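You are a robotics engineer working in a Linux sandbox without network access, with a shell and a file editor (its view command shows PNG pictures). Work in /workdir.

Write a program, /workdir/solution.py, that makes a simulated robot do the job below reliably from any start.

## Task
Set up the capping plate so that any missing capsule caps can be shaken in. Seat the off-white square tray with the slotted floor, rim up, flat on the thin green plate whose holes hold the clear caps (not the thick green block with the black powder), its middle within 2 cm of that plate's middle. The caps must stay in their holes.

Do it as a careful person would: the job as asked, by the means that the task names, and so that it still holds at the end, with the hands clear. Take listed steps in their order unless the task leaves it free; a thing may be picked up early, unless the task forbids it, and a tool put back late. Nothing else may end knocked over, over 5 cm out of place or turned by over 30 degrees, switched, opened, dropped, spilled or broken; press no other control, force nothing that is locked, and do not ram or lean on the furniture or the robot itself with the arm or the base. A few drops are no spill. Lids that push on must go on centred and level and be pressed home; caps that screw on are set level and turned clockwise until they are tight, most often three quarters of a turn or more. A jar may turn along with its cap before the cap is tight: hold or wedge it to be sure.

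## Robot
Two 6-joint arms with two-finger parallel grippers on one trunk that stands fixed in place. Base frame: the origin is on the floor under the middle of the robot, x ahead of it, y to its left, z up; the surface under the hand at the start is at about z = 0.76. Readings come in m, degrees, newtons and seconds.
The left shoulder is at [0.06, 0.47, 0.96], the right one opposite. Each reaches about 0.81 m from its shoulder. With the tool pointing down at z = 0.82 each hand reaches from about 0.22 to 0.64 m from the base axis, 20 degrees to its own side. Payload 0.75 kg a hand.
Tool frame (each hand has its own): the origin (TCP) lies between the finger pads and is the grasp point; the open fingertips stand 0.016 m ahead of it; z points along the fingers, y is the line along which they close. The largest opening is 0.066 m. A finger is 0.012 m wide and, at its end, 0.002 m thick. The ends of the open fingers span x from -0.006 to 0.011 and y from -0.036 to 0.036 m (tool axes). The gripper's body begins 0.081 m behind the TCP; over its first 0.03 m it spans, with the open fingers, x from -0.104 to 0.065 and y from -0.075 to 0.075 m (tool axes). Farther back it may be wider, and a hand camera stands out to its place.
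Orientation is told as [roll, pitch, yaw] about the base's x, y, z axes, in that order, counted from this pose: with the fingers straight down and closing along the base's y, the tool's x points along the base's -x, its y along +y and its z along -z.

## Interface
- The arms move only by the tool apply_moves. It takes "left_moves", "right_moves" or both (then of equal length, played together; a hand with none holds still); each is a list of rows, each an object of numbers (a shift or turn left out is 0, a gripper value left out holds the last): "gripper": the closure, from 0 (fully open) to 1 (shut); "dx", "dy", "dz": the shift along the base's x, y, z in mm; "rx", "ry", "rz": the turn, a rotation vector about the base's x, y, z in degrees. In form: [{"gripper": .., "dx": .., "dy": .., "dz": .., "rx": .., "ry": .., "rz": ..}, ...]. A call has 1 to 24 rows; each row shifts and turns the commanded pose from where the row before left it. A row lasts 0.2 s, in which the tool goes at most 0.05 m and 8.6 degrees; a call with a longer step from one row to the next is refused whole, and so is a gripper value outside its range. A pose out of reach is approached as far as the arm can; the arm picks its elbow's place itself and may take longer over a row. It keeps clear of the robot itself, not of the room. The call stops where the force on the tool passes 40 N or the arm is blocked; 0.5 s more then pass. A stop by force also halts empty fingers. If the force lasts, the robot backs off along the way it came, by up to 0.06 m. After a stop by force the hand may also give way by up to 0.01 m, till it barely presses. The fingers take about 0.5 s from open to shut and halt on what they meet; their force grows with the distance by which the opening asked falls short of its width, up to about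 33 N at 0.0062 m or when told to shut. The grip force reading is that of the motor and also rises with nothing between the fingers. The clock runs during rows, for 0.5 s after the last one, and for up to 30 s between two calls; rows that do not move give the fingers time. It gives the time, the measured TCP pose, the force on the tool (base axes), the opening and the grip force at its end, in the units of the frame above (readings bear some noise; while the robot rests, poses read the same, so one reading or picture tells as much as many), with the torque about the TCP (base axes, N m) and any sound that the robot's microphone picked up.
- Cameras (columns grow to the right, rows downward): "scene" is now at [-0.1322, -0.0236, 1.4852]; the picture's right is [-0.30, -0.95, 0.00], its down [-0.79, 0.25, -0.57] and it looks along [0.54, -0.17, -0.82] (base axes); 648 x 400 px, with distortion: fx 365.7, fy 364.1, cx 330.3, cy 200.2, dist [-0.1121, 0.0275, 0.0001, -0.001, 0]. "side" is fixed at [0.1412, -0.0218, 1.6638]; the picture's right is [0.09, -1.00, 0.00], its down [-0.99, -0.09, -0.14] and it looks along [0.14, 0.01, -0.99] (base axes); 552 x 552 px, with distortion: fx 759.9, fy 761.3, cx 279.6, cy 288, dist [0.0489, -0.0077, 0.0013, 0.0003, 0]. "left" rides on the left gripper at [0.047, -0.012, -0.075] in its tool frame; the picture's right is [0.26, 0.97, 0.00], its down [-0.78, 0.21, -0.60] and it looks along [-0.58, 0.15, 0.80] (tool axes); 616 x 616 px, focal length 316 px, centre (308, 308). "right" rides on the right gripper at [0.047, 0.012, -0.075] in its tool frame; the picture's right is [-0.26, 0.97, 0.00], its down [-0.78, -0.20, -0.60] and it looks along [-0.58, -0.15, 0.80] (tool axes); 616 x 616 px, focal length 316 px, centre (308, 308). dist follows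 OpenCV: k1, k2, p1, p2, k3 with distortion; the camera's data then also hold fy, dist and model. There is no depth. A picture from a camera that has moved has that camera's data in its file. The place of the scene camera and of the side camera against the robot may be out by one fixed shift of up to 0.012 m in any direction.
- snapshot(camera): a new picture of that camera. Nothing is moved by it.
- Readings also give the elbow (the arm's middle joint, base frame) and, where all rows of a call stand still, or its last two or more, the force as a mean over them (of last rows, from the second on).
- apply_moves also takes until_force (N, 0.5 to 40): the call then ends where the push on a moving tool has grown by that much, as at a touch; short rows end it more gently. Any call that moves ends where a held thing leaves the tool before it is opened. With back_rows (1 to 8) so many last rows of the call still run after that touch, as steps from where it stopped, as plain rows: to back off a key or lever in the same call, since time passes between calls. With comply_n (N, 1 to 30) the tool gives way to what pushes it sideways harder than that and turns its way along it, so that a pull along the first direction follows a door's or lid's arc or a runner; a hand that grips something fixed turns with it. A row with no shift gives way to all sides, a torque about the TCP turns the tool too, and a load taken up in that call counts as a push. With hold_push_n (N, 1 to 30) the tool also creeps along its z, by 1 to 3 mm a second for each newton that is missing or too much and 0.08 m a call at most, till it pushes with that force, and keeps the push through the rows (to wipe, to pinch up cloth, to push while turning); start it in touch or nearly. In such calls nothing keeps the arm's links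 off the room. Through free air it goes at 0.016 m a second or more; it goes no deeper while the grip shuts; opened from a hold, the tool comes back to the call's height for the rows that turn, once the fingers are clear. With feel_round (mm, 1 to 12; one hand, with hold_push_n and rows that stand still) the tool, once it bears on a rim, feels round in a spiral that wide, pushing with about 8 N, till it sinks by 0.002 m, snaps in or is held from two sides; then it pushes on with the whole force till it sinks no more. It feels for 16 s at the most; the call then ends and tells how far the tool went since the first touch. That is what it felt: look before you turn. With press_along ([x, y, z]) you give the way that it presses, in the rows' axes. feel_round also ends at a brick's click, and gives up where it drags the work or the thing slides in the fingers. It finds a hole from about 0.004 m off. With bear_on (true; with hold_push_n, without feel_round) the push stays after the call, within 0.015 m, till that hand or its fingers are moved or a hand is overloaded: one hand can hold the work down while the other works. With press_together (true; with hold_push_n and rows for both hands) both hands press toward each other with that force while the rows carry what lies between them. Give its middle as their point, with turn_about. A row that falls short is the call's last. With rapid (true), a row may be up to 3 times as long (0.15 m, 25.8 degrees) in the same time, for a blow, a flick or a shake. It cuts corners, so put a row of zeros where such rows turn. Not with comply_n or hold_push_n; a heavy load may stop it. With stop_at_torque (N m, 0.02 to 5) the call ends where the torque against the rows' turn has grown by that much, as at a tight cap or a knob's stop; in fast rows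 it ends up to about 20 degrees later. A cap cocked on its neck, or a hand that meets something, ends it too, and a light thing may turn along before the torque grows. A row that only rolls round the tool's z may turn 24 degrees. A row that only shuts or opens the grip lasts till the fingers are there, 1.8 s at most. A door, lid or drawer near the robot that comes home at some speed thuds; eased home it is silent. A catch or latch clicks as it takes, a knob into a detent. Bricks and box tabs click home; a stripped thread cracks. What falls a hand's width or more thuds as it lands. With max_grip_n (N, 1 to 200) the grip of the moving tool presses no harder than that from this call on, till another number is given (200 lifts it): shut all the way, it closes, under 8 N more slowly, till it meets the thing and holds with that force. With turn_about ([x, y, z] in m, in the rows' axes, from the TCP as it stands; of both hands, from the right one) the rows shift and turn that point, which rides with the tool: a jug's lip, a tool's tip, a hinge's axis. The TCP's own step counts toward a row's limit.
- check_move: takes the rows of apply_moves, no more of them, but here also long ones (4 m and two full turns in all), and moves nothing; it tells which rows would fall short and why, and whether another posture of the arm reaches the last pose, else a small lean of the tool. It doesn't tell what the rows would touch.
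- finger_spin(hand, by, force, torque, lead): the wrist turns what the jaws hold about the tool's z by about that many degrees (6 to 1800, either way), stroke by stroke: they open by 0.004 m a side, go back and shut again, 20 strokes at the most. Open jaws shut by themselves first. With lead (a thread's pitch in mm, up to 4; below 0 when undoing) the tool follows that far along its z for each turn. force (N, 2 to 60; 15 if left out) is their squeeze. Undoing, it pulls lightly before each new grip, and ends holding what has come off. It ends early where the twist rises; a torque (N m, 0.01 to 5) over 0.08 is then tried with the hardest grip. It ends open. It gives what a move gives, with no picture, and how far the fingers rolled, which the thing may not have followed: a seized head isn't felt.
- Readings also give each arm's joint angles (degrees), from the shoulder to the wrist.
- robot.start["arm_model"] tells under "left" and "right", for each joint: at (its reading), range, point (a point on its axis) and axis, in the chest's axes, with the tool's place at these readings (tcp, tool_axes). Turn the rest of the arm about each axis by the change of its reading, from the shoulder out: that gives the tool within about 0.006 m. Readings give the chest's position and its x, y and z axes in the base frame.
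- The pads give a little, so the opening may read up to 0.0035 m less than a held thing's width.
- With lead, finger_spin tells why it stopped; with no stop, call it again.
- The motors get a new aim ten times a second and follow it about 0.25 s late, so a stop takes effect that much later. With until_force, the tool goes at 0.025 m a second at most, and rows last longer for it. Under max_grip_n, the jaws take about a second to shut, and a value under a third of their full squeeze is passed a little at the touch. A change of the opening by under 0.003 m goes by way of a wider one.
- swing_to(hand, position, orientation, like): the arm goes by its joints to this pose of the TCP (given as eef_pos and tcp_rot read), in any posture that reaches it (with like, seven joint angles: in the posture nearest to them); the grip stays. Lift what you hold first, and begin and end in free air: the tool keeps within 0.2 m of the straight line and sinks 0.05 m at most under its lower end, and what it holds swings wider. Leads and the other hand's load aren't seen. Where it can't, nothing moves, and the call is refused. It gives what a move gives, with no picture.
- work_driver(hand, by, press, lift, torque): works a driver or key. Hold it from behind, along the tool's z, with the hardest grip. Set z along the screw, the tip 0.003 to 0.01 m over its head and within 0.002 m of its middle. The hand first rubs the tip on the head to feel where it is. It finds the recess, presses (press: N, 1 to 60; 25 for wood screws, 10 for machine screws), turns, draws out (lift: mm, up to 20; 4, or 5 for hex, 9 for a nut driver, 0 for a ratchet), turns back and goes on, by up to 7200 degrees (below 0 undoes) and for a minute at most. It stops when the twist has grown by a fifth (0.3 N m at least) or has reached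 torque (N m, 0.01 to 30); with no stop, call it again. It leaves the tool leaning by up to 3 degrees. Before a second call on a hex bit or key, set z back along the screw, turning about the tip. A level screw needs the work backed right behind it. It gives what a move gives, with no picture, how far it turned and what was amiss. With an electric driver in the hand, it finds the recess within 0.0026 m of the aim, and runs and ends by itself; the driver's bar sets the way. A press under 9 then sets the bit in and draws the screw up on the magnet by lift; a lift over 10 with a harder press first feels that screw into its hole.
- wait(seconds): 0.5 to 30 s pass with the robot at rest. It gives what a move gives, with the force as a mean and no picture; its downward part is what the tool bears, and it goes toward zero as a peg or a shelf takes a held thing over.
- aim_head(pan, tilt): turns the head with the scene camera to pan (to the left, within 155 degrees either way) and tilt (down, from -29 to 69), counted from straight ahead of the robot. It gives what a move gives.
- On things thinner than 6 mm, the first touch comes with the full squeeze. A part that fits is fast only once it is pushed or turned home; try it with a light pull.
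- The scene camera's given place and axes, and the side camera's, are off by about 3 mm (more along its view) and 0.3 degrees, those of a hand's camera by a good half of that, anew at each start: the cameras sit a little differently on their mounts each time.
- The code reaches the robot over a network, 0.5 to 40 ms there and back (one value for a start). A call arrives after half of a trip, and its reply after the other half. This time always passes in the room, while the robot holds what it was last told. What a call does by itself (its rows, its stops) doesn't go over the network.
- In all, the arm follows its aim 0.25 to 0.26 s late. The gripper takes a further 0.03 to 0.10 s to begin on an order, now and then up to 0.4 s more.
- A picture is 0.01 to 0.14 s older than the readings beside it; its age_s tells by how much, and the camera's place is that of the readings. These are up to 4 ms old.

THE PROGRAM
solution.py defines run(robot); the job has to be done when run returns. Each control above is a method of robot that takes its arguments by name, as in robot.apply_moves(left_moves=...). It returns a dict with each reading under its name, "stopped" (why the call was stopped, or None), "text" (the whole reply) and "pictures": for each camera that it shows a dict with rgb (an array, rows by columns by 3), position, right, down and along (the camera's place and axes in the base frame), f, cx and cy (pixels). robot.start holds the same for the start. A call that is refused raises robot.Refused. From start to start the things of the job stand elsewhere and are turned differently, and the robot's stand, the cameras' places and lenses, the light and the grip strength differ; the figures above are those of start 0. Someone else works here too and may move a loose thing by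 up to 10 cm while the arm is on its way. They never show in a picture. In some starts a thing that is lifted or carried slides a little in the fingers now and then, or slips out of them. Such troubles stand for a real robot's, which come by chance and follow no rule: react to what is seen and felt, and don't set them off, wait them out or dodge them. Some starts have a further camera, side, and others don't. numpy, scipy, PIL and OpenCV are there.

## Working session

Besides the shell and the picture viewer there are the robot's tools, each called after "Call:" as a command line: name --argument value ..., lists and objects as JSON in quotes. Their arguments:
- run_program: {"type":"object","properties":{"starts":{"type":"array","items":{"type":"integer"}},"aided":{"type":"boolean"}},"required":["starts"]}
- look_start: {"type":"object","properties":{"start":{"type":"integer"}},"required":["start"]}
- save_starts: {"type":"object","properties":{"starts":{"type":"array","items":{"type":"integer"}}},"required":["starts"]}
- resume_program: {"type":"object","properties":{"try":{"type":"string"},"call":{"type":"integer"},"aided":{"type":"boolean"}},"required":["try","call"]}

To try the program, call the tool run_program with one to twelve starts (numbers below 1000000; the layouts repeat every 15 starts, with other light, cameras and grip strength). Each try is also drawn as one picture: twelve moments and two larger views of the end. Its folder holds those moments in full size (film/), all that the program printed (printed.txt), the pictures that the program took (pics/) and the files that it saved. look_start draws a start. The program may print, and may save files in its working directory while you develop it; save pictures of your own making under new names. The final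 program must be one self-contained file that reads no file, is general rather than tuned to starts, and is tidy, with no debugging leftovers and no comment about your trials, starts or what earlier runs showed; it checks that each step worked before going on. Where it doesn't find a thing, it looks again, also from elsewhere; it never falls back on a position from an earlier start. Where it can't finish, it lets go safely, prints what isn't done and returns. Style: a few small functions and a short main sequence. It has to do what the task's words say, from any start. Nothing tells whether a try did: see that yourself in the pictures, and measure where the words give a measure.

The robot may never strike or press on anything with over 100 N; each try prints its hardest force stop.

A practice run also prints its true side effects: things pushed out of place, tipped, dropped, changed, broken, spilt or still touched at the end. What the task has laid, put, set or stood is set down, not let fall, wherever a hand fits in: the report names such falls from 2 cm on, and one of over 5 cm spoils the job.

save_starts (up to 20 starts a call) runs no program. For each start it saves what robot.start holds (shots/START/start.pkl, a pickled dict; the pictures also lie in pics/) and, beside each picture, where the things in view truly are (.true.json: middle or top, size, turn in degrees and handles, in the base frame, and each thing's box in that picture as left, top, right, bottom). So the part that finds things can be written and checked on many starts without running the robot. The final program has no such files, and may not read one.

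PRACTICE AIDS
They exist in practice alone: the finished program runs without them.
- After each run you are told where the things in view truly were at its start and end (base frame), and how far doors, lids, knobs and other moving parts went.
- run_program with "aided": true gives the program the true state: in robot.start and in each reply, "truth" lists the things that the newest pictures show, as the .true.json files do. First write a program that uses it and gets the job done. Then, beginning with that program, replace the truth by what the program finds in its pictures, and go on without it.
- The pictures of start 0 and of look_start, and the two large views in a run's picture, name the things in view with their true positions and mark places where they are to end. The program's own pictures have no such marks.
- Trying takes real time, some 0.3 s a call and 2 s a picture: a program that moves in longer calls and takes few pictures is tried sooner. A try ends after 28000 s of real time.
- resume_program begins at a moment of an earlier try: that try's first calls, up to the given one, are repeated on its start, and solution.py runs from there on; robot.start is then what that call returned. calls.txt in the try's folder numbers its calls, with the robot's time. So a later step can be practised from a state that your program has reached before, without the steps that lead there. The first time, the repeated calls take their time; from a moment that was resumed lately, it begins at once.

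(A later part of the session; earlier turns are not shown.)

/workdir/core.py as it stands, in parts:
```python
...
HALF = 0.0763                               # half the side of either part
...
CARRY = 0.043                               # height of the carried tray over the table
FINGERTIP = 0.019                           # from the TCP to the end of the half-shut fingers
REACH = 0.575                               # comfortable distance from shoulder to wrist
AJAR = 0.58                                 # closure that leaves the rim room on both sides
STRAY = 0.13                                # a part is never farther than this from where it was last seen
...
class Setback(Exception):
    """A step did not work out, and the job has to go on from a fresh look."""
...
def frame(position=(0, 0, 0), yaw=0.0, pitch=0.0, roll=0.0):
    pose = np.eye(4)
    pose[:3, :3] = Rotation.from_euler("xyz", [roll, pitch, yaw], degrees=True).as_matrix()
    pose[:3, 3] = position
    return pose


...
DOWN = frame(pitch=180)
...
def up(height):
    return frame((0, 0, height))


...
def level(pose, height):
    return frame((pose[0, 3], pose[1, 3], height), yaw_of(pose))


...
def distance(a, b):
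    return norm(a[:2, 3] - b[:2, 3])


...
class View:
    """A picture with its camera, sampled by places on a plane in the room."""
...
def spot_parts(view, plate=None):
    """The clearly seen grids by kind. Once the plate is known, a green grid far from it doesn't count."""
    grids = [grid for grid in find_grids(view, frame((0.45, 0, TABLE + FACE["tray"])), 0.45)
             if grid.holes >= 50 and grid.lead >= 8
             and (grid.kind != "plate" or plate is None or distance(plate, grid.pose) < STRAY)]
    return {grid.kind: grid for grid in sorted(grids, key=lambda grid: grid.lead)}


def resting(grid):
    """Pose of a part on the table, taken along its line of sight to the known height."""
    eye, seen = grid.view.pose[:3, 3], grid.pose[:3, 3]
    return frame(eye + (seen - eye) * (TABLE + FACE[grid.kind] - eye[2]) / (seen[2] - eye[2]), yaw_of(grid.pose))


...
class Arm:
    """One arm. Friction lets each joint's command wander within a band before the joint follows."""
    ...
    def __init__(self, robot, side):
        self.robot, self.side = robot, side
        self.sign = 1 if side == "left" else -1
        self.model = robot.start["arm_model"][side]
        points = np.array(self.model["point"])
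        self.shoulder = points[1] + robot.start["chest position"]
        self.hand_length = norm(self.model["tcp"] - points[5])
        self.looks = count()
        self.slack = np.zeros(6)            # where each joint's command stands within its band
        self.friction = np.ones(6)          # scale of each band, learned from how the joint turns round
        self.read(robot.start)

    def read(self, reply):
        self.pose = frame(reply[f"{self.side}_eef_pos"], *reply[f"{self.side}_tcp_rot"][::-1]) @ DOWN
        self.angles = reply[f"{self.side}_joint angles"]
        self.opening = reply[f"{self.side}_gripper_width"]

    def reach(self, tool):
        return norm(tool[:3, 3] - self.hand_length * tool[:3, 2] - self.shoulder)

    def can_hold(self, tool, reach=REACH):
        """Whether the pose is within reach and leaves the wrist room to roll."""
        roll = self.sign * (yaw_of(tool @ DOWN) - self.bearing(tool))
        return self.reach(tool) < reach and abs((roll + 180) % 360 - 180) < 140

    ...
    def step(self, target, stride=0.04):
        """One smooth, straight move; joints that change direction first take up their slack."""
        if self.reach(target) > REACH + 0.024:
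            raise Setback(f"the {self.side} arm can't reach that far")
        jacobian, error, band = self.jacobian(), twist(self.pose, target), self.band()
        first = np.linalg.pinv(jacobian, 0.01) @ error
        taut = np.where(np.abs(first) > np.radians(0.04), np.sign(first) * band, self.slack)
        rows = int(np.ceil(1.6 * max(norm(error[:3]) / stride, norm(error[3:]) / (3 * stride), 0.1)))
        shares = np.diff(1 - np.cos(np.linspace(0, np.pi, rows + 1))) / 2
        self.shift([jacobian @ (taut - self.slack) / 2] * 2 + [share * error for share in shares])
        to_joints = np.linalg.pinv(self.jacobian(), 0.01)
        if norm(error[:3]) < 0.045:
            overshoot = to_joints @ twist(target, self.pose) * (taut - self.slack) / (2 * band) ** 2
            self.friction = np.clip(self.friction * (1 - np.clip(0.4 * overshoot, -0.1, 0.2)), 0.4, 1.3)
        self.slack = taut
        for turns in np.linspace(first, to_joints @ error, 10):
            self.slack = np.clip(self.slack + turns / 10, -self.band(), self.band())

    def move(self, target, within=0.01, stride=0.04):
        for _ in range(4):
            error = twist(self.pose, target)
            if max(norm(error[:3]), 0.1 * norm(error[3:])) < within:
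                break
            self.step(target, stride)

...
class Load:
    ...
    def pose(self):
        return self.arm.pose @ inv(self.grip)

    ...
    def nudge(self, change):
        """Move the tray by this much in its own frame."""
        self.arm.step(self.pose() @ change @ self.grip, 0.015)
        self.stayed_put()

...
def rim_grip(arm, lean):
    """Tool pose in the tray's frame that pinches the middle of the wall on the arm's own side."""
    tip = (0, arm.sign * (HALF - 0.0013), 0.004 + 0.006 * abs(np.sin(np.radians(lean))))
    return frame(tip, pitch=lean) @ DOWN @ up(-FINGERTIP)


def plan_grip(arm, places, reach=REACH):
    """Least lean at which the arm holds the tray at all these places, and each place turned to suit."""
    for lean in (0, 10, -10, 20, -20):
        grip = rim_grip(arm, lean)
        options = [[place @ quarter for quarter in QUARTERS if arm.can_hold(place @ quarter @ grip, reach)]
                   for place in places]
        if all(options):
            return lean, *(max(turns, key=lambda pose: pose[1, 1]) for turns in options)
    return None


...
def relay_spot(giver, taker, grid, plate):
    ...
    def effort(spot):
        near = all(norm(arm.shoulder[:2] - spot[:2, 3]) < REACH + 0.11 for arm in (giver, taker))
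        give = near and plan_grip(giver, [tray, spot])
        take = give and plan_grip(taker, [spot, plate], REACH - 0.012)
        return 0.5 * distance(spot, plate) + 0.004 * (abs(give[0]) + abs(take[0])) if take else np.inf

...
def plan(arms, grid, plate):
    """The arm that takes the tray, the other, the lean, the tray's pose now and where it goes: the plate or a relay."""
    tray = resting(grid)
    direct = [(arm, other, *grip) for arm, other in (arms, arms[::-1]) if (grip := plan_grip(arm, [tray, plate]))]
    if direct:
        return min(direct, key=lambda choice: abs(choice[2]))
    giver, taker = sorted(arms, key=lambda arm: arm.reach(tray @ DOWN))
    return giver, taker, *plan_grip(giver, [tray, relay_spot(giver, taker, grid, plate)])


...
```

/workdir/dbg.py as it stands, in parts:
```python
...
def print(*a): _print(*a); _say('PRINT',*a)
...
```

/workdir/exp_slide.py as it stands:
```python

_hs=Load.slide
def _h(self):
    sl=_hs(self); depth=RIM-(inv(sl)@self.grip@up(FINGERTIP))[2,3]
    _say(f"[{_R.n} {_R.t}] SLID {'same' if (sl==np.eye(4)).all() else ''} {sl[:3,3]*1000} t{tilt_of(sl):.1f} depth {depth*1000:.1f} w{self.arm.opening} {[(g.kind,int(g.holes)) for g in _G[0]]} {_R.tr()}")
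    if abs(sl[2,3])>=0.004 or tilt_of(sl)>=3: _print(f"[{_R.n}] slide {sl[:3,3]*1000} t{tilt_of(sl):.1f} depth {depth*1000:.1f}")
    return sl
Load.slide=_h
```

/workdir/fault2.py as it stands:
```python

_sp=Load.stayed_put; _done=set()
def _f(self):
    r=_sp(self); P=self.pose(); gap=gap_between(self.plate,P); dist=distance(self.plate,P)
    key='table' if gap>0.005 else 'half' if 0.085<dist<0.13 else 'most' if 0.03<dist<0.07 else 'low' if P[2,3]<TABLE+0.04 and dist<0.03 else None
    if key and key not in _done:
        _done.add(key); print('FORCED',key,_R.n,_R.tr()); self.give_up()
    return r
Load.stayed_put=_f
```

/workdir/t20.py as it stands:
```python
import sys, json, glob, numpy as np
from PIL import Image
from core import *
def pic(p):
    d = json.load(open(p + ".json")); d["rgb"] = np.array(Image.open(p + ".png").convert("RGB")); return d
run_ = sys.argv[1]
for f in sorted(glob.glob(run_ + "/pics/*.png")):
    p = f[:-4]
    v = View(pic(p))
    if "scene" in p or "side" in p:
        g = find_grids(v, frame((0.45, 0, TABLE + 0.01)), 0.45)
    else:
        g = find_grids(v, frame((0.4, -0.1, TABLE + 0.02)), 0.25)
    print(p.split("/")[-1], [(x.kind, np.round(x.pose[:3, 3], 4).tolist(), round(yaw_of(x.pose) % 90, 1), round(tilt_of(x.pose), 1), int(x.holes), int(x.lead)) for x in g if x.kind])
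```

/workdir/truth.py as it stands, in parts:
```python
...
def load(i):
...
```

```bash
cd /workdir && cp core.py solution.py && tail -48 runs/020_start108/log.txt | cut -c1-210 | head -30; echo; grep -B8 -A3 "can't reach" runs/014_start21/log.txt | cut -c1-200; grep "pick_up" runs/020_start108/log.txt | cut -c1-150
```

```text
[125 147.4] SLID  [ 0.1 -0.1 -0.2] t0.7 depth 14.6 w0.0022 [('tray', 36)] | T [0.325, -0.026, 0.814] t1 rel [-3. 60. 28.] y1 P[0.328, -0.086] c8
[126 148.8]     step left [350.3  64.8 838.4] err [ 2.6 -5.7  7.3] [-0.7 -0.4  0. ] w0.0022 r0.498 j30
[127 149.9]     step left [347.7  71.1 831.9] err [0.  0.6 0.8] [-0.1  0.1 -0.1] w0.0022 r0.498 j30
[128 149.9] SLID  [-0.1 -0.   0.1] t0.0 depth 14.7 w0.0022 [('tray', 35)] | T [0.32, 0.005, 0.82] t1 rel [-8. 91. 34.] y0 P[0.328, -0.086] c3
[128 149.9] carry [328.3   1.7 772. ] y-23.9 t0.0 | T [0.32, 0.005, 0.82] t1 rel [-8. 91. 34.] y0 P[0.328, -0.086] c3
[131 157.4]     step right [ 312.7 -199.5  979. ] err [-6.  -3.7  4.3] [0.6 1.9 0.3] w0.0661 r0.371 j-60
[132 157.4] plate[('tray', 64, 8), ('plate', 61, 26)] [329.1 -80.5 770.4] y-24.7 t0.3 | T [0.32, 0.006, 0.82] t1 rel [-8. 92. 34.] y0 P[0.328, -0.086] c3
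[133 157.4] SLID  [-0.2  0.9  0.9] t0.1 depth 15.6 w0.0022 [('tray', 36)] | T [0.32, 0.006, 0.821] t1 rel [-8. 92. 35.] y0 P[0.328, -0.086] c3
[134 159.2]     step left [346.3  45.2 826. ] err [-1.6  5.4 -4.7] [ 0.7  0.4 -0. ] w0.0022 r0.523 j32
[135 160.3]     step left [347.2  39.5 828.5] err [-0.7 -0.3 -2.2] [0.4 0.2 0.4] w0.0022 r0.523 j32
[136 160.3] SLID  [ 0.5 -1.  -0.5] t0.3 depth 15.1 w0.0022 [('tray', 36)] | T [0.32, -0.027, 0.816] t1 rel [-8. 59. 30.] y0 P[0.328, -0.086] c9
[137 161.7]     step left [348.1  10.1 831.5] err [ 0.6 -0.8  0.7] [-0.2 -0.1 -0.3] w0.0022 r0.546 j33
[138 161.7] SLID  [-0.1  0.2 -0.3] t1.0 depth 13.6 w0.0022 [('tray', 36)] | T [0.32, -0.056, 0.82] t1 rel [-8. 30. 34.] y-1 P[0.328, -0.086] c9
[139 163.1]     step left [347.7 -20.5 831.3] err [ 0.2 -0.5 -0.7] [0.  0.1 0.1] w0.0022 r0.575 j36
[140 163.1] SLID  [-0.3  0.2  0.2] t0.6 depth 14.3 w0.0022 [('tray', 37)] | T [0.32, -0.086, 0.818] t1 rel [-8.  0. 32.] y0 P[0.328, -0.086] c9
[140 163.1] carry [328.3 -88.3 772. ] y-23.9 t0.0 | T [0.32, -0.086, 0.818] t1 rel [-8.  0. 32.] y0 P[0.328, -0.086] c9
[141 163.1] tray[('tray', 100, 28)] OFF [-7.4 -0.5 31.2] y-0.7 t1.7 | T [0.32, -0.086, 0.818] t1 rel [-8.  0. 32.] y0 P[0.328, -0.086] c9
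[142 164.8]     step left [354.8 -22.6 821.2] err [-0.2 -3.7  4. ] [-0.6 -0.5 -0.1] w0.0022 r0.570 j36
[143 164.8] SLID  [0.3 0.3 0.4] t0.4 depth 15.2 w0.0022 [('tray', 37)] | T [0.329, -0.089, 0.81] t1 rel [ 1. -3. 24.] y0 P[0.328, -0.086] c9
PRINT FORCED low 143 | T [0.329, -0.089, 0.81] t1 rel [ 1. -3. 24.] y0 P[0.328, -0.086] c9
[144 166.0]     step left [354.5 -20.3 810. ] err [-0.3  2.3 -2.4] [0.4 0.4 0.2] w0.0022 r0.570 j36
[145 167.2]     step left [354.1 -19.5 802.1] err [-0.4  0.8 -0.3] [-0.1 -0.1 -0. ] w0.0022 r0.569 j36
[148 171.3]     step left [357.4 -26.2 865.8] err [ 2.7 -5.7  3.2] [-0.2 -0.2 -0.4] w0.0273 r0.575 j35
[148 171.3] set_down  | T [0.327, -0.086, 0.787] t1 rel [-1.  0.  1.] y0 P[0.328, -0.086] c9
PRINT Looking again: the tray has worked loose in the fingers
[149 175.3]     step left [ 334.9  314.4 1023.6] err [ 4.9 -5.6 23.6] [-0.3 -2.   0.7] w0.0273 r0.391 j51
[151 181.7]     step right [ 329.2 -321.1 1008.3] err [-0.8 -1.1  8.3] [-2.3 -0.3  1.2] w0.0661 r0.391 j50
[153 182.7] survey ('[324.  -86.7 789.5] y-114.4 t0.9', '[328.3 -88.3 772. ] y-113.9 t0.0') | T [0.327, -0.086, 0.787] t1 rel [-1.  0.  1.] y0 P[0.328, -0.086] c9
PRINT Looking again: the left arm can't reach that far
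[156 185.5] survey ('[324.  -86.7 789.5] y-114.4 t0.9', '[328.3 -88.3 772. ] y-113.9 t0.0') | T [0.327, -0.086, 0.787] t1 rel [-1.  0.  1.] y0 P[0.328, -0.086] c9

[1 2.4]     step left [ 329.9  318.7 1007.2] err [-0.1 -1.3  7.2] [-0.1 -0.6 -0. ] w0.066 r0.391 j49
[2 4.5]     step right [ 331.1 -318.1 1007.4] err [1.1 1.9 7.4] [ 0.1 -0.7  0. ] w0.0659 r0.391 j50
PRINT FAULT plate
[4 5.6] survey ('[378.1  88.6 771.4] y-174.8 t0.2', '[ 379.1 -150.6  772. ] y-158.1 t0.0') | T [0.372, 0.09, 0.774] t0 rel [  0. 239. -12.] y-17 P[0.372, -0.149] c0
[6 11.2]     step right [341.4   6.4 865.8] err [ 2.9 -3.4 -6.5] [-0.2  0.3 -0.3] w0.0659 r0.546 j60
[7 11.2] tray[('tray', 74, 18)] [372.4  95.2 767.4] y9.7 t3.3 | T [0.372, 0.09, 0.774] t0 rel [  0. 239. -12.] y-17 P[0.372, -0.149] c0
[8 12.8]     step right [370.4  20.1 831.6] err [-1.  -0.9 -0.7] [-0.4  0.2  0.1] w0.0659 r0.562 j55
[9 12.8] tray[('tray', 44, 9)] [414.3 118.2 768.4] y10.6 t3.6 | T [0.423, 0.114, 0.774] t0 rel [ 51. 263. -12.] y-16 P[0.372, -0.149] c0
PRINT Looking again: the right arm can't reach that far
[12 17.2]     step right [374.3  26.5 895. ] err [2.9 4.7 3.5] [ 0.4 -0.3 -0.1] w0.028 r0.572 j53
[13 21.1]     step right [ 334.5 -315.5 1022.9] err [ 4.5  4.5 22.9] [ 1.  -1.6 -0.7] w0.028 r0.391 j50
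[15 22.1] survey ('[463.1 127.2 771.2] y-171.6 t0.3', '[ 379.1 -150.6  772. ] y-158.0 t0.0') | T [0.457, 0.129, 0.774] t0 rel [ 85. 278. -12.] y-13 P[0.372, -0.149] c0
[27 34.6] pick_up ('left', 'lean', 0, 0.0022, array([-3.3, -1.2, -3.4]), array([ 1.5, -2.3, -1.6])) | T [0.313, 0.213, 0.774] t0 rel [-14. 300. -12.] 
[47 59.4] pick_up ('left', 'lean', 0, 0.0022, array([-3.3, -1. , -4.4]), array([ 1.1, -2.8, -1.6])) | T [0.316, 0.216, 0.774] t0 rel [-11. 303. -12.] 
[86 100.3] pick_up ('left', 'lean', 0, 0.0023, array([-9.1,  0.2, -5.5]), array([ 1. , -2.8, -1.1])) | T [0.329, 0.04, 0.783] t7 rel [  2. 127.  -3.] 
[120 144.6] pick_up ('left', 'lean', 0, 0.0022, array([-11. ,   0.8,  -4.4]), array([ 1.3, -2.8, -0.8])) | T [0.325, -0.026, 0.788] t4 rel [-2. 60.  2
```

```bash
cd /workdir && python - <<'EOF'
import pickle, numpy as np
st=pickle.load(open('shots/0/start.pkl','rb')); m=st['arm_model']['left']; P=np.array(m['point'])
print(np.round(P,3), np.linalg.norm(P[3]-P[1]), np.linalg.norm(P[5]-P[3]), np.linalg.norm(m['tcp']-P[5]), m['range'])
s=open('core.py').read()
def rep(a,b):
    global s
    assert s.count(a)==1,(a,s.count(a)); s=s.replace(a,b)
rep('''REACH = 0.575                               # comfortable distance from shoulder to wrist
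''','''REACH, STRETCH = 0.575, 0.599               # comfortable and utmost distance from shoulder to wrist
''')
rep('''        self.looks = count()
''','''        self.looks = count()
        self.comfort = REACH                # how far it is planned to reach; less once that has proved too far
''')
rep('''    def can_hold(self, tool, reach=REACH):''','''    def check_reach(self, tool):
        if self.reach(tool) > STRETCH:
            self.comfort -= 0.01
            raise Setback(f"the {self.side} arm can't reach that far")

    def can_hold(self, tool, margin=0.0):''')
rep('''        return self.reach(tool) < reach and abs(''','''        return self.reach(tool) + margin < self.comfort and abs(''')
rep('''        if self.reach(target) > REACH + 0.024:
            raise Setback(f"the {self.side} arm can't reach that far")
''','')
rep('''    def move(self, target, within=0.01, stride=0.04):
''','''    def move(self, target, within=0.01, stride=0.04):
        self.check_reach(target)
''')
rep('''        self.arm.step(self.pose() @ change @ self.grip, 0.015)
''','''        target = self.pose() @ change @ self.grip
        self.arm.check_reach(target)
        self.arm.step(target, 0.015)
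''')
rep('''def plan_grip(arm, places, reach=REACH):''','''def plan_grip(arm, places, margin=0.0):''')
rep('''arm.can_hold(place @ quarter @ grip, reach)]''','''arm.can_hold(place @ quarter @ grip, margin)]''')
rep('''plan_grip(taker, [spot, plate], REACH - 0.012)''','''plan_grip(taker, [spot, plate], margin=0.012)''')
rep('''    direct = [(arm, other, *grip) for arm, other in (arms, arms[::-1]) if (grip := plan_grip(arm, [tray, plate]))]
    if direct:
''','''    arms = sorted(arms, key=lambda arm: max(arm.reach(part @ DOWN) for part in (tray, plate)))
    direct = [(arm, other, *grip) for arm, other in (arms, arms[::-1]) if (grip := plan_grip(arm, [tray, plate]))]
    if direct:
''')
open('core.py','w').write(s)
EOF
cat t6.py | head -60
```

```text
[[ 0.06   0.47  -0.048]
 [ 0.06   0.47   0.   ]
 [ 0.06   0.47   0.   ]
 [ 0.17   0.367  0.266]
 [ 0.313  0.233  0.227]
 [ 0.385  0.166  0.207]
 [ 0.384  0.166  0.102]] 0.30584275371504227 0.2999589471911115 0.19971447118323699 [[-175.0, 175.0], [-104.0, 70.0], [0.0, 0.0], [2.0, 178.0], [-175.0, 175.0], [-105.0, 126.0], [-175.0, 175.0]]
from core import *; from truth import load; import time,sys
class R: pass
for i in map(int,sys.argv[1:]):
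    s,th,_=load(i); r=R(); r.start=s; arms=Arm(r,'left'),Arm(r,'right')
    t0=time.time(); v=View(s['pictures']['scene']); f=spot_parts(v); t1=time.time()
    tray,plate=resting(f['tray']),resting(f['plate'])
    e=[(tray[:2,3]-th['capsule shaker tray']['centre'][:2])*1000,(plate[:2,3]-th['capping plate face']['top'][:2])*1000]
    a,o,lean,st,go=plan(arms,f['tray'],plate); t2=time.time()
    al=[(g.kind,int(g.holes),int(g.lead)) for g in find_grids(v, frame((0.45, 0, 0.77)), 0.45)]
    print(i,al,np.round(e).tolist(),a.side,lean,round(yaw_of(st)),round(yaw_of(go)),'direct' if distance(go,plate)<HALF else ('relay',go[:2,3].round(3).tolist(),round(gap_between(plate,go),3),plan_grip(o,[go,plate])[0]),f'{t1-t0:.1f} {t2-t1:.1f}')
```

```bash
cd /workdir && cat > t23.py <<'EOF'
from core import *; from truth import load; import sys, collections
from multiprocessing import Pool
class R: pass
def job(i):
    rng=np.random.default_rng(i); s,th,_=load(i); r=R(); r.start=s
    f=spot_parts(View(s['pictures']['scene'])); out=[]
    tray0,plate0=resting(f['tray']),resting(f['plate'])
    for k in range(25):
        arms=Arm(r,'left'),Arm(r,'right')
        def mv():
            a=rng.uniform(0,2*np.pi); return frame((*(rng.uniform(0.04,0.1)*np.array([np.cos(a),np.sin(a)])),0))
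        tray,plate=tray0,plate0
        if k%5==4: plate=mv()@plate0
        elif k%5==3: tray=level(plate0,0.77)@frame((*rng.uniform(-0.1,0.1,2),0),rng.uniform(-20,20))
        elif k: tray=mv()@tray0@frame(yaw=rng.uniform(-30,30))
        g=f['tray']._replace(pose=tray)
        for n in range(5):
            try:
                a,o,lean,st,go=plan(arms,g,plate)
            except Setback as e:
                out.append((i,k,'noplan',n,tray[:2,3].round(2).tolist(),plate[:2,3].round(2).tolist())); break
            gr=rim_grip(a,lean)
            try:
                a.check_reach(st@gr@frame((0.03,0,-0.085))); a.check_reach(up(CARRY)@go@gr)
            except Setback: continue
            out.append((i,k,'ok',n,lean,'direct' if distance(go,plate)<HALF else 'relay')); break
        else: out.append((i,k,'loop'))
    return out
with Pool(4) as p: res=sum(p.map(job,range(15)),[])
print(collections.Counter(x[2:] for x in res if x[2]=='ok'))
for x in res:
    if x[2]!='ok': print(x)
EOF
time python t23.py
```

```text
Counter({('ok', 0, 0, 'direct'): 179, ('ok', 0, 0, 'relay'): 152, ('ok', 0, -10, 'direct'): 18, ('ok', 0, -20, 'direct'): 16, ('ok', 0, 10, 'direct'): 6, ('ok', 0, 20, 'direct'): 4})
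real	1m48.949s
user	3m26.885s
sys	0m1.834s
```

```bash
cd /workdir && cat core.py dbg.py exp_slide.py fault2.py > solution.py && awk 'length>120{print FILENAME": "FNR": "length}' core.py; python -m pyflakes core.py 2>&1 | head
```

```text
python3.13: No module named pyflakes
```

Call:
run_program --starts '[108]' --aided true

```text
start 108: the program ran to its end; ended at 221 s after 205 calls; force stops 0; side effects: none; picture: runs/021_start108/film.png
truly, at the start (base frame, m): capsule shaker tray middle [0.357, 0.123, 0.774], turned -9.0 degrees; capping plate face top [0.327, -0.087, 0.772], turned -114.0 degrees; capsule cap middle [0.297, -0.01, 0.77], turned 167.0 degrees; capsule cap middle [0.309, -0.015, 0.77], turned 14.0 degrees; capsule cap middle [0.32, -0.021, 0.77], turned 128.0 degrees; capsule cap middle [0.313, -0.102, 0.77], turned -20.0 degrees; capsule cap middle [0.296, -0.109, 0.77], turned 14.0 degrees; capsule cap middle [0.373, -0.128, 0.77], turned 11.0 degrees; capsule cap middle [0.344, -0.031, 0.77], turned 117.0 degrees; capsule cap middle [0.289, -0.092, 0.77], turned -53.0 degrees; capsule cap middle [0.356, -0.036, 0.77], turned 110.0 degrees; capsule cap middle [0.295, -0.08, 0.77], turned 43.0 degrees; capsule cap middle [0.291, -0.022, 0.77], turned -169.0 degrees; capsule cap middle [0.277, -0.087, 0.77], turned 3.0 degrees; capsule cap middle [0.303, -0.027, 0.77], turned -135.0 degrees; capping plate middle [0.327, -0.087, 0.766], turned -114.0 degrees
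truly, at the end (base frame, m): capsule shaker tray middle [0.327, -0.085, 0.786], turned -23.0 degrees; capping plate face top [0.328, -0.085, 0.772], turned -113.0 degrees; capping plate middle [0.328, -0.085, 0.766], turned -113.0 degrees; kitchen scale tare button middle [0.6, -0.419, 0.779], slid to -0.0 (shut 0.0, open 0.002); pill box's Monday lid middle [0.572, -0.554, 0.784], turned to -0.0 degrees (shut 0.0, open 125.0); middle plate middle [0.627, 0.186, 0.764], turned -91.0 degrees; pill box's Tuesday lid middle [0.598, -0.555, 0.784], turned to -0.0 degrees (shut 0.0, open 125.0); sprung hole plate middle [0.66, 0.45, 0.793], slid to -0.0 (shut 0.0, open 0.014); powder guard frame middle [0.66, 0.45, 0.802], turned -90.0 degrees; kitchen scale middle [0.69, -0.37, 0.769], turned -94.0 degrees; body plate middle [0.66, 0.45, 0.784], turned -90.0 degrees; pill box's Wednesday lid middle [0.624, -0.557, 0.784], turned to -0.0 degrees (shut 0.0, open 125.0)
truly, parts that move: kitchen scale tare button slides from 0 (shut) to 2 (open) mm: -0 at the start, -0 to -0 on the way, -0 at the end; sprung hole plate slides from 0 (shut) to 14 (open) mm: -0 at the start, -0 to -0 on the way, -0 at the end; pill box's Monday lid turns from 0 (shut) to 125 (open) degrees: -0 at the start, -0 to -0 on the way, -0 at the end; pill box's Tuesday lid turns from 0 (shut) to 125 (open) degrees: -0 at the start, -0 to -0 on the way, -0 at the end; pill box's Wednesday lid turns from 0 (shut) to 125 (open) degrees: -0 at the start, -0 to -0 on the way, -0 at the end
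Looking again: the tray has been moved
FORCED table 26 | T [0.419, 0.113, 0.814] t2 rel [ 92. 200.  28.] y14 P[0.327, -0.087] c0
Looking again: the tray has worked loose in the fingers
FORCED half 53 | T [0.349, 0.033, 0.816] t0 rel [ 22. 120.  30.] y4 P[0.327, -0.087] c0
Looking again: the tray has worked loose in the fingers
FORCED most 83 | T [0.341, -0.041, 0.813] t1 rel [14. 46. 27.] y1 P[0.327, -0.087] c3
Looking again: the tray has worked loose in the fingers
FORCED low 129 | T [0.327, -0.088, 0.805] t1 rel [ 0. -1. 19.] y0 P[0.327, -0.087] c5
Looking again: the tray has worked loose in the fingers
[201 212.1] seat (2, 'OFF [-0.2 -0.2 -1. ] y0.1 t0.2') | T [0.327, -0.085, 0.786] t0 rel [-1.  0.  0.] y0 P[0.328, -0.085] c8
The tray is seated on the capping plate.
```

```bash
cd /workdir && cp core.py solution.py && cp core.py core_v4.py && md5sum solution.py && grep -c -i "truth\|pickle\|open(" solution.py
```

```text
595060f28cd8ce54d7091e4f4adcd4d8  solution.py
0
```

Call:
run_program --starts '[300,301,302,303,304,305,306,307]' --aided false

```text
start 300: the program ran to its end; ended at 76 s after 73 calls; force stops 0; side effects: none; picture: runs/022_start300/film.png
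truly, at the start (base frame, m): capsule shaker tray middle [0.377, 0.106, 0.774], turned 80.0 degrees; capping plate face top [0.323, -0.169, 0.772], turned 100.0 degrees; capsule cap middle [0.391, -0.216, 0.77], turned 21.0 degrees; capsule cap middle [0.389, -0.203, 0.77], turned 45.0 degrees; capsule cap middle [0.386, -0.191, 0.77], turned -167.0 degrees; capsule cap middle [0.307, -0.192, 0.77], turned -151.0 degrees; capping plate middle [0.323, -0.169, 0.766], turned 100.0 degrees; capsule cap middle [0.3, -0.153, 0.77], turned 123.0 degrees; capsule cap middle [0.269, -0.199, 0.77], turned 154.0 degrees; capsule cap middle [0.277, -0.171, 0.77], turned 178.0 degrees; capsule cap middle [0.267, -0.186, 0.77], turned -107.0 degrees; capsule cap middle [0.285, -0.143, 0.77], turned 23.0 degrees; capsule cap middle [0.264, -0.173, 0.77], turned -14.0 degrees; capsule cap middle [0.259, -0.148, 0.77], turned 20.0 degrees; capsule cap middle [0.27, -0.133, 0.77], turned -46.0 degrees; capsule cap middle [0.268, -0.12, 0.77], turned 171.0 degrees
truly, at the end (base frame, m): capsule shaker tray middle [0.323, -0.167, 0.786], turned 100.0 degrees; capping plate face top [0.323, -0.167, 0.772], turned 100.0 degrees; capsule cap middle [0.327, -0.226, 0.77], turned -36.0 degrees; capsule cap middle [0.314, -0.228, 0.77], turned -146.0 degrees; capsule cap middle [0.301, -0.23, 0.77], turned -42.0 degrees; capsule cap middle [0.324, -0.213, 0.77], turned 30.0 degrees; capsule cap middle [0.312, -0.215, 0.77], turned -129.0 degrees; capsule cap middle [0.337, -0.211, 0.77], turned 131.0 degrees; capsule cap middle [0.322, -0.2, 0.77], turned 25.0 degrees; capsule cap middle [0.335, -0.198, 0.77], turned -35.0 degrees; capsule cap middle [0.333, -0.185, 0.77], turned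 -173.0 degrees; capsule cap middle [0.346, -0.183, 0.77], turned -163.0 degrees; capsule cap middle [0.33, -0.172, 0.77], turned -56.0 degrees; capping plate middle [0.323, -0.167, 0.766], turned 100.0 degrees; capsule cap middle [0.341, -0.157, 0.77], turned -8.0 degrees; sprung hole plate middle [0.66, 0.25, 0.793], slid to -0.0 (shut 0.0, open 0.014)
truly, parts that move: sprung hole plate slides from 0 (shut) to 14 (open) mm: -0 at the start, -0 to -0 on the way, -0 at the end
The tray is seated on the capping plate.

start 301: the program ran to its end; ended at 109 s after 106 calls; force stops 0; side effects: none; picture: runs/022_start301/film.png
truly, at the start (base frame, m): capsule shaker tray middle [0.428, 0.128, 0.774], turned 32.0 degrees; capping plate face top [0.425, -0.174, 0.772], turned -72.0 degrees; capsule cap middle [0.38, -0.182, 0.77], turned 28.0 degrees; capping plate middle [0.425, -0.174, 0.766], turned -72.0 degrees; capsule cap middle [0.449, -0.228, 0.77], turned -84.0 degrees
truly, at the end (base frame, m): capsule shaker tray middle [0.425, -0.174, 0.786], turned 18.0 degrees; capping plate face top [0.425, -0.174, 0.772], turned -72.0 degrees; capsule cap middle [0.38, -0.182, 0.77], turned 28.0 degrees; capsule cap middle [0.449, -0.228, 0.77], turned -84.0 degrees; capping plate middle [0.425, -0.174, 0.766], turned -72.0 degrees; kitchen scale tare button middle [0.65, -0.469, 0.779], slid to -0.0 (shut 0.0, open 0.002)
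truly, parts that move: kitchen scale tare button slides from 0 (shut) to 2 (open) mm: -0 at the start, -0 to -0 on the way, -0 at the end; sprung hole plate slides from 0 (shut) to 14 (open) mm: -0 at the start, -0 to -0 on the way, -0 at the end
The tray is seated on the capping plate.

start 302: the program ran to its end; ended at 189 s after 160 calls; force stops 0; side effects: none; picture: runs/022_start302/film.png
truly, at the start (base frame, m): capsule shaker tray middle [0.47, 0.183, 0.774], turned -142.0 degrees; capping plate face top [0.395, -0.153, 0.772], turned -91.0 degrees; capsule cap middle [0.337, -0.094, 0.77], turned -170.0 degrees; capsule cap middle [0.363, -0.107, 0.77], turned -87.0 degrees; capsule cap middle [0.389, -0.107, 0.77], turned -60.0 degrees; capping plate middle [0.395, -0.153, 0.766], turned -91.0 degrees; capsule cap middle [0.415, -0.095, 0.77], turned 24.0 degrees
truly, at the end (base frame, m): capsule shaker tray middle [0.395, -0.153, 0.786], turned 179.0 degrees; capping plate face top [0.395, -0.153, 0.772], turned -91.0 degrees; capsule cap middle [0.336, -0.198, 0.77], turned -31.0 degrees; capsule cap middle [0.349, -0.198, 0.77], turned -179.0 degrees; capsule cap middle [0.362, -0.198, 0.77], turned 87.0 degrees; capsule cap middle [0.336, -0.185, 0.77], turned -53.0 degrees; capsule cap middle [0.362, -0.185, 0.77], turned -36.0 degrees; capsule cap middle [0.336, -0.172, 0.77], turned -65.0 degrees; capsule cap middle [0.349, -0.172, 0.77], turned 25.0 degrees; capsule cap middle [0.362, -0.172, 0.77], turned -30.0 degrees; capsule cap middle [0.35, -0.146, 0.77], turned 9.0 degrees; capping plate middle [0.395, -0.153, 0.766], turned -91.0 degrees
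truly, parts that move: sprung hole plate slides from 0 (shut) to 14 (open) mm: -0 at the start, -0 to -0 on the way, -0 at the end
Looking again: the tray has slipped out of the fingers
Looking again: the right hand was stopped: stopped in row 2 (right hand): the held thing left the tool; the commanded pose is now the measured one
Looking again: the right hand was stopped: stopped in row 3 (right hand): the held thing left the tool; the commanded pose is now the measured one
Looking again: the tray has worked loose in the fingers
The tray is seated on the capping plate.

start 303: the program ran to its end; ended at 61 s after 65 calls; force stops 0; side effects: none; picture: runs/022_start303/film.png
truly, at the start (base frame, m): capsule shaker tray middle [0.357, 0.123, 0.774], turned -9.0 degrees; capping plate face top [0.327, -0.087, 0.772], turned -114.0 degrees; capsule cap middle [0.353, -0.077, 0.77], turned -5.0 degrees; capsule cap middle [0.306, -0.085, 0.77], turned 138.0 degrees; capsule cap middle [0.333, -0.154, 0.77], turned -93.0 degrees; capsule cap middle [0.291, -0.121, 0.77], turned -48.0 degrees; capsule cap middle [0.345, -0.159, 0.77], turned -43.0 degrees; capsule cap middle [0.334, -0.055, 0.77], turned 112.0 degrees; capping plate middle [0.327, -0.087, 0.766], turned -114.0 degrees; capsule cap middle [0.363, -0.053, 0.77], turned 18.0 degrees; capsule cap middle [0.322, -0.049, 0.77], turned 171.0 degrees; capsule cap middle [0.351, -0.048, 0.77], turned 176.0 degrees; capsule cap middle [0.277, -0.087, 0.77], turned 3.0 degrees; capsule cap middle [0.339, -0.043, 0.77], turned -82.0 degrees; capsule cap middle [0.274, -0.128, 0.77], turned 39.0 degrees; capsule cap middle [0.267, -0.111, 0.77], turned 159.0 degrees
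truly, at the end (base frame, m): capsule shaker tray middle [0.326, -0.088, 0.786], turned -24.0 degrees; capping plate face top [0.327, -0.087, 0.772], turned -114.0 degrees; capsule cap middle [0.357, -0.164, 0.77], turned -71.0 degrees; capsule cap middle [0.345, -0.159, 0.77], turned -42.0 degrees; capsule cap middle [0.291, -0.121, 0.77], turned -46.0 degrees; capsule cap middle [0.306, -0.085, 0.77], turned 140.0 degrees; capping plate middle [0.327, -0.087, 0.766], turned -114.0 degrees; capsule cap middle [0.295, -0.08, 0.77], turned 45.0 degrees; capsule cap middle [0.312, -0.073, 0.77], turned -85.0 degrees; capsule cap middle [0.329, -0.067, 0.77], turned -26.0 degrees; capsule cap middle [0.3, -0.068, 0.77], turned -116.0 degrees; capsule cap middle [0.317, -0.062, 0.77], turned -16.0 degrees; capsule cap middle [0.305, -0.056, 0.77], turned 104.0 degrees; capsule cap middle [0.334, -0.055, 0.77], turned 113.0 degrees; capsule cap middle [0.322, -0.05, 0.77], turned 177.0 degrees; capsule cap middle [0.293, -0.051, 0.77], turned -1.0 degrees
The tray is seated on the capping plate.

start 304: the program ran to its end; ended at 58 s after 58 calls; force stops 0; side effects: none; picture: runs/022_start304/film.png
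truly, at the start (base frame, m): capsule shaker tray middle [0.381, 0.181, 0.774], turned -164.0 degrees; capping plate face top [0.35, -0.039, 0.772], turned -168.0 degrees; capsule cap middle [0.33, -0.103, 0.77], turned 111.0 degrees; capsule cap middle [0.343, -0.1, 0.77], turned -44.0 degrees; capsule cap middle [0.328, -0.09, 0.77], turned 132.0 degrees; capsule cap middle [0.34, -0.087, 0.77], turned 85.0 degrees; capsule cap middle [0.317, -0.106, 0.77], turned 1.0 degrees; capsule cap middle [0.356, -0.098, 0.77], turned 78.0 degrees; capsule cap middle [0.315, -0.093, 0.77], turned 45.0 degrees; capsule cap middle [0.353, -0.085, 0.77], turned -90.0 degrees; capsule cap middle [0.325, -0.078, 0.77], turned 114.0 degrees; capsule cap middle [0.338, -0.075, 0.77], turned -153.0 degrees; capsule cap middle [0.312, -0.08, 0.77], turned -165.0 degrees; capsule cap middle [0.35, -0.072, 0.77], turned -87.0 degrees; capsule cap middle [0.305, -0.108, 0.77], turned -131.0 degrees; capsule cap middle [0.368, -0.095, 0.77], turned -16.0 degrees
truly, at the end (base frame, m): capsule shaker tray middle [0.35, -0.04, 0.786], turned -168.0 degrees; capping plate face top [0.35, -0.039, 0.772], turned -168.0 degrees; capsule cap middle [0.307, -0.055, 0.77], turned -1.0 degrees; capsule cap middle [0.319, -0.052, 0.77], turned 73.0 degrees; capsule cap middle [0.304, -0.042, 0.77], turned 18.0 degrees; capsule cap middle [0.317, -0.039, 0.77], turned 66.0 degrees; capsule cap middle [0.329, -0.037, 0.77], turned -75.0 degrees; capping plate middle [0.35, -0.039, 0.766], turned -168.0 degrees; capsule cap middle [0.301, -0.029, 0.77], turned -103.0 degrees; capsule cap middle [0.314, -0.027, 0.77], turned -40.0 degrees; capsule cap middle [0.327, -0.024, 0.77], turned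 153.0 degrees; capsule cap middle [0.34, -0.021, 0.77], turned 84.0 degrees; capsule cap middle [0.286, -0.019, 0.77], turned -16.0 degrees; capsule cap middle [0.299, -0.016, 0.77], turned 9.0 degrees; capsule cap middle [0.311, -0.014, 0.77], turned -114.0 degrees; capsule cap middle [0.324, -0.011, 0.77], turned -107.0 degrees
The tray is seated on the capping plate.

start 305: the program ran to its end; ended at 122 s after 104 calls; force stops 0; side effects: none; picture: runs/022_start305/film.png
truly, at the start (base frame, m): capsule shaker tray middle [0.389, 0.121, 0.774], turned 68.0 degrees; capping plate face top [0.418, -0.145, 0.772], turned 48.0 degrees; capsule cap middle [0.379, -0.101, 0.77], turned -66.0 degrees; capsule cap middle [0.413, -0.063, 0.77], turned 86.0 degrees; capsule cap middle [0.387, -0.092, 0.77], turned 173.0 degrees; capsule cap middle [0.397, -0.1, 0.77], turned -59.0 degrees; capsule cap middle [0.404, -0.072, 0.77], turned -142.0 degrees; capsule cap middle [0.407, -0.109, 0.77], turned 63.0 degrees; capsule cap middle [0.416, -0.118, 0.77], turned 71.0 degrees; capsule cap middle [0.396, -0.082, 0.77], turned -33.0 degrees; capsule cap middle [0.423, -0.071, 0.77], turned 119.0 degrees; capsule cap middle [0.415, -0.099, 0.77], turned -29.0 degrees; capping plate middle [0.418, -0.145, 0.766], turned 48.0 degrees; capsule cap middle [0.425, -0.108, 0.77], turned -71.0 degrees; capsule cap middle [0.424, -0.09, 0.77], turned 52.0 degrees; capsule cap middle [0.443, -0.107, 0.77], turned -144.0 degrees
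truly, at the end (base frame, m): capsule shaker tray middle [0.419, -0.144, 0.786], turned 48.0 degrees; capping plate face top [0.418, -0.144, 0.772], turned 48.0 degrees; capping plate middle [0.418, -0.144, 0.766], turned 48.0 degrees; filled capsule body middle [0.652, 0.317, 0.785], turned 108.0 degrees; filled capsule body middle [0.652, 0.33, 0.785], turned -104.0 degrees; filled capsule body middle [0.652, 0.304, 0.785], turned -4.0 degrees; filled capsule body middle [0.652, 0.343, 0.785], turned -44.0 degrees; filled capsule body middle [0.652, 0.356, 0.785], turned 79.0 degrees; filled capsule body middle [0.652, 0.369, 0.785], turned 47.0 degrees; filled capsule body middle [0.665, 0.317, 0.785], turned -58.0 degrees; filled capsule body middle [0.665, 0.33, 0.785], turned -162.0 degrees; filled capsule body middle [0.665, 0.304, 0.785], turned 175.0 degrees; filled capsule body middle [0.665, 0.343, 0.785], turned -2.0 degrees; filled capsule body middle [0.665, 0.291, 0.785], turned 18.0 degrees; filled capsule body middle [0.665, 0.356, 0.785], turned -24.0 degrees; filled capsule body middle [0.665, 0.369, 0.785], turned 19.0 degrees
truly, parts that move: kitchen scale tare button slides from 0 (shut) to 2 (open) mm: -0 at the start, -0 to -0 on the way, -0 at the end; pill box's Monday lid turns from 0 (shut) to 125 (open) degrees: -0 at the start, -0 to -0 on the way, -0 at the end
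Looking again: the fingers missed the rim
The tray is seated on the capping plate.

start 306: the program ran to its end; ended at 126 s after 112 calls; force stops 0; side effects: none; picture: runs/022_start306/film.png
truly, at the start (base frame, m): capsule shaker tray middle [0.372, 0.09, 0.774], turned 5.0 degrees; capping plate face top [0.372, -0.149, 0.772], turned 112.0 degrees; capsule cap middle [0.33, -0.131, 0.77], turned 34.0 degrees; capsule cap middle [0.318, -0.136, 0.77], turned 53.0 degrees; capsule cap middle [0.335, -0.143, 0.77], turned 127.0 degrees; capsule cap middle [0.325, -0.119, 0.77], turned 116.0 degrees; capsule cap middle [0.313, -0.124, 0.77], turned -35.0 degrees; capsule cap middle [0.342, -0.126, 0.77], turned -7.0 degrees; capsule cap middle [0.305, -0.141, 0.77], turned 31.0 degrees; capsule cap middle [0.347, -0.138, 0.77], turned 135.0 degrees; capsule cap middle [0.31, -0.153, 0.77], turned -123.0 degrees; capsule cap middle [0.337, -0.114, 0.77], turned 38.0 degrees; capsule cap middle [0.301, -0.129, 0.77], turned -78.0 degrees; capsule cap middle [0.32, -0.107, 0.77], turned 133.0 degrees; capsule cap middle [0.308, -0.112, 0.77], turned -177.0 degrees; capsule cap middle [0.354, -0.121, 0.77], turned -6.0 degrees
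truly, at the end (base frame, m): capsule shaker tray middle [0.372, -0.149, 0.787], turned 22.0 degrees; capping plate face top [0.372, -0.149, 0.772], turned 112.0 degrees; capsule cap middle [0.335, -0.213, 0.77], turned 14.0 degrees; capsule cap middle [0.325, -0.189, 0.77], turned 166.0 degrees; capsule cap middle [0.381, -0.153, 0.77], turned -43.0 degrees; capping plate middle [0.372, -0.149, 0.766], turned 112.0 degrees; capsule cap middle [0.376, -0.14, 0.77], turned 17.0 degrees; capsule cap middle [0.402, -0.102, 0.77], turned 177.0 degrees; sprung hole plate middle [0.66, 0.3, 0.793], slid to -0.0 (shut 0.0, open 0.014); powder guard frame middle [0.66, 0.3, 0.802], turned -90.0 degrees; body plate middle [0.66, 0.3, 0.784], turned -90.0 degrees; kitchen scale tare button middle [0.6, -0.569, 0.779], slid to -0.0 (shut 0.0, open 0.002)
truly, parts that move: sprung hole plate slides from 0 (shut) to 14 (open) mm: -0 at the start, -0 to -0 on the way, -0 at the end; kitchen scale tare button slides from 0 (shut) to 2 (open) mm: -0 at the start, -0 to -0 on the way, -0 at the end
Looking again: the fingers missed the rim
Looking again: the right hand was stopped: stopped in row 4 (right hand): the held thing left the tool; the commanded pose is now the measured one
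The tray is seated on the capping plate.

start 307: the program ran to its end; ended at 106 s after 98 calls; force stops 0; side effects: none; picture: runs/022_start307/film.png
truly, at the start (base frame, m): capsule shaker tray middle [0.396, 0.197, 0.774], turned 108.0 degrees; capping plate face top [0.444, -0.077, 0.772], turned 125.0 degrees; capsule cap middle [0.377, -0.083, 0.77], turned 44.0 degrees; capsule cap middle [0.37, -0.073, 0.77], turned -66.0 degrees; capsule cap middle [0.363, -0.062, 0.77], turned 162.0 degrees; capsule cap middle [0.407, -0.126, 0.77], turned 179.0 degrees; capsule cap middle [0.396, -0.087, 0.77], turned 17.0 degrees; capsule cap middle [0.373, -0.055, 0.77], turned -165.0 degrees; capsule cap middle [0.392, -0.058, 0.77], turned 128.0 degrees; capsule cap middle [0.384, -0.047, 0.77], turned 145.0 degrees; capping plate middle [0.444, -0.077, 0.766], turned 125.0 degrees; capsule cap middle [0.445, -0.021, 0.77], turned -58.0 degrees; capsule cap middle [0.466, -0.006, 0.77], turned -176.0 degrees; middle plate middle [0.627, 0.136, 0.764], turned -91.0 degrees; powder guard frame middle [0.66, 0.4, 0.802], turned -90.0 degrees; sprung hole plate middle [0.66, 0.4, 0.793], slid to -0.0 (shut 0.0, open 0.014)
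truly, at the end (base frame, m): capsule shaker tray middle [0.444, -0.077, 0.786], turned -146.0 degrees; capping plate face top [0.444, -0.077, 0.772], turned 124.0 degrees; capping plate middle [0.444, -0.077, 0.766], turned 124.0 degrees; kitchen scale tare button middle [0.6, -0.469, 0.779], slid to -0.0 (shut 0.0, open 0.002); sprung hole plate middle [0.66, 0.4, 0.793], slid to -0.0 (shut 0.0, open 0.014); powder guard frame middle [0.66, 0.4, 0.802], turned -90.0 degrees; body plate middle [0.66, 0.4, 0.784], turned -90.0 degrees; middle plate middle [0.627, 0.136, 0.764], turned -91.0 degrees; pill box's Monday lid middle [0.572, -0.604, 0.784], turned to -0.0 degrees (shut 0.0, open 125.0); kitchen scale middle [0.69, -0.42, 0.769], turned -94.0 degrees
truly, parts that move: sprung hole plate slides from 0 (shut) to 14 (open) mm: -0 at the start, -0 to -0 on the way, -0 at the end; kitchen scale tare button slides from 0 (shut) to 2 (open) mm: -0 at the start, -0 to -0 on the way, -0 at the end; pill box's Wednesday lid turns from 0 (shut) to 125 (open) degrees: -0 at the start, -0 to -0 on the way, -0 at the end; pill box's Monday lid turns from 0 (shut) to 125 (open) degrees: -0 at the start, -0 to -0 on the way, -0 at the end
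The tray is seated on the capping plate.
```

```bash
cd /workdir && sed -i 's/frame((0.4, -0.1, TABLE + 0.02)), 0.25/frame((0.4, 0.05, TABLE + 0.01)), 0.3/' t20.py && for s in 305 306; do mkdir -p /tmp/s$s/pics; for f in $(ls runs/022_start$s/pics | grep -v "^000" | head -16); do cp runs/022_start$s/pics/$f /tmp/s$s/pics/; done; echo $s; python t20.py /tmp/s$s | sed 's/np.float64//g' | cut -c1-200; head -22 runs/022_start$s/calls.txt | tr '\n' ';'; echo; done
```

```text
305
005_scene [('plate', [0.4144, -0.1471, 0.7803], (48.0), (0.2), 100, 42), ('tray', [0.3873, 0.1189, 0.7763], (67.7), (0.3), 100, 25)]
009_left [('tray', [0.3913, 0.114, 0.7726], (69.5), (1.5), 69, 23)]
011_left [('tray', [0.3912, 0.1153, 0.7721], (69.7), (2.0), 58, 7)]
018_left []
019_left []
020_left []
023_left []
025_left []
1 2.8 s apply_moves;2 5.1 s apply_moves;3 6.3 s aim_head;4 6.3 s snapshot;5 9.1 s apply_moves;6 12.0 s apply_moves;7 12.0 s snapshot;8 13.9 s apply_moves;9 13.9 s snapshot;10 15.3 s apply_moves;11 17.1 s apply_moves;12 18.4 s apply_moves;13 19.5 s apply_moves;14 21.3 s apply_moves;15 21.3 s snapshot;16 21.4 s snapshot;17 21.4 s snapshot;18 23.2 s apply_moves;19 23.2 s snapshot;20 25.0 s apply_moves;21 25.0 s snapshot;22 26.8 s apply_moves;
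306
005_scene [('plate', [0.3708, -0.1527, 0.7826], (22.1), (0.2), 100, 42), ('tray', [0.3707, 0.0864, 0.7797], (5.3), (0.0), 100, 32)]
009_right [('tray', [0.3713, 0.096, 0.7652], (9.8), (3.0), 70, 18), ('plate', [0.3893, -0.142, 0.7739], (26.5), (3.1), 50, 6)]
015_right [('tray', [0.3706, 0.0943, 0.7648], (10.0), (2.9), 54, 7), ('tray', [0.3899, -0.145, 0.7727], (26.8), (3.7), 24, 0)]
031_scene [('plate', [0.3713, -0.1529, 0.782], (22.0), (0.2), 100, 42), ('tray', [0.3713, 0.0805, 0.7797], (5.4), (0.2), 100, 27)]
035_right [('tray', [0.3716, 0.0904, 0.7655], (9.9), (2.9), 66, 17), ('plate', [0.3889, -0.1423, 0.7736], (26.4), (3.0), 53, 10)]
037_right [('tray', [0.3712, 0.0884, 0.7643], (9.9), (3.3), 57, 5), ('tray', [0.39, -0.1458, 0.7721], (26.7), (3.7), 24, 0)]
045_right [('tray', [0.6263, -0.0066, 0.7751], (3.9), (3.6), 27, 0), ('plate', [0.3881, -0.1443, 0.7735], (26.6), (3.1), 28, 14)]
048_right [('tray', [0.6133, -0.0079, 0.7741], (3.9), (3.7), 25, 0), ('plate', [0.3896, -0.1467, 0.7717], (26.5), (3.7), 30, 14)]
1 2.6 s apply_moves;2 5.5 s apply_moves;3 6.6 s aim_head;4 6.6 s snapshot;5 8.4 s apply_moves;6 12.3 s apply_moves;7 12.3 s snapshot;8 14.1 s apply_moves;9 15.3 s apply_moves;10 16.5 s apply_moves;11 17.6 s apply_moves;12 17.6 s snapshot;13 19.0 s apply_moves;14 20.7 s apply_moves;15 22.0 s apply_moves;16 23.1 s apply_moves;17 24.3 s apply_moves;18 25.4 s apply_moves;19 26.5 s apply_moves;20 27.4 s apply_moves;21 28.5 s apply_moves;22 30.5 s apply_moves;
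```

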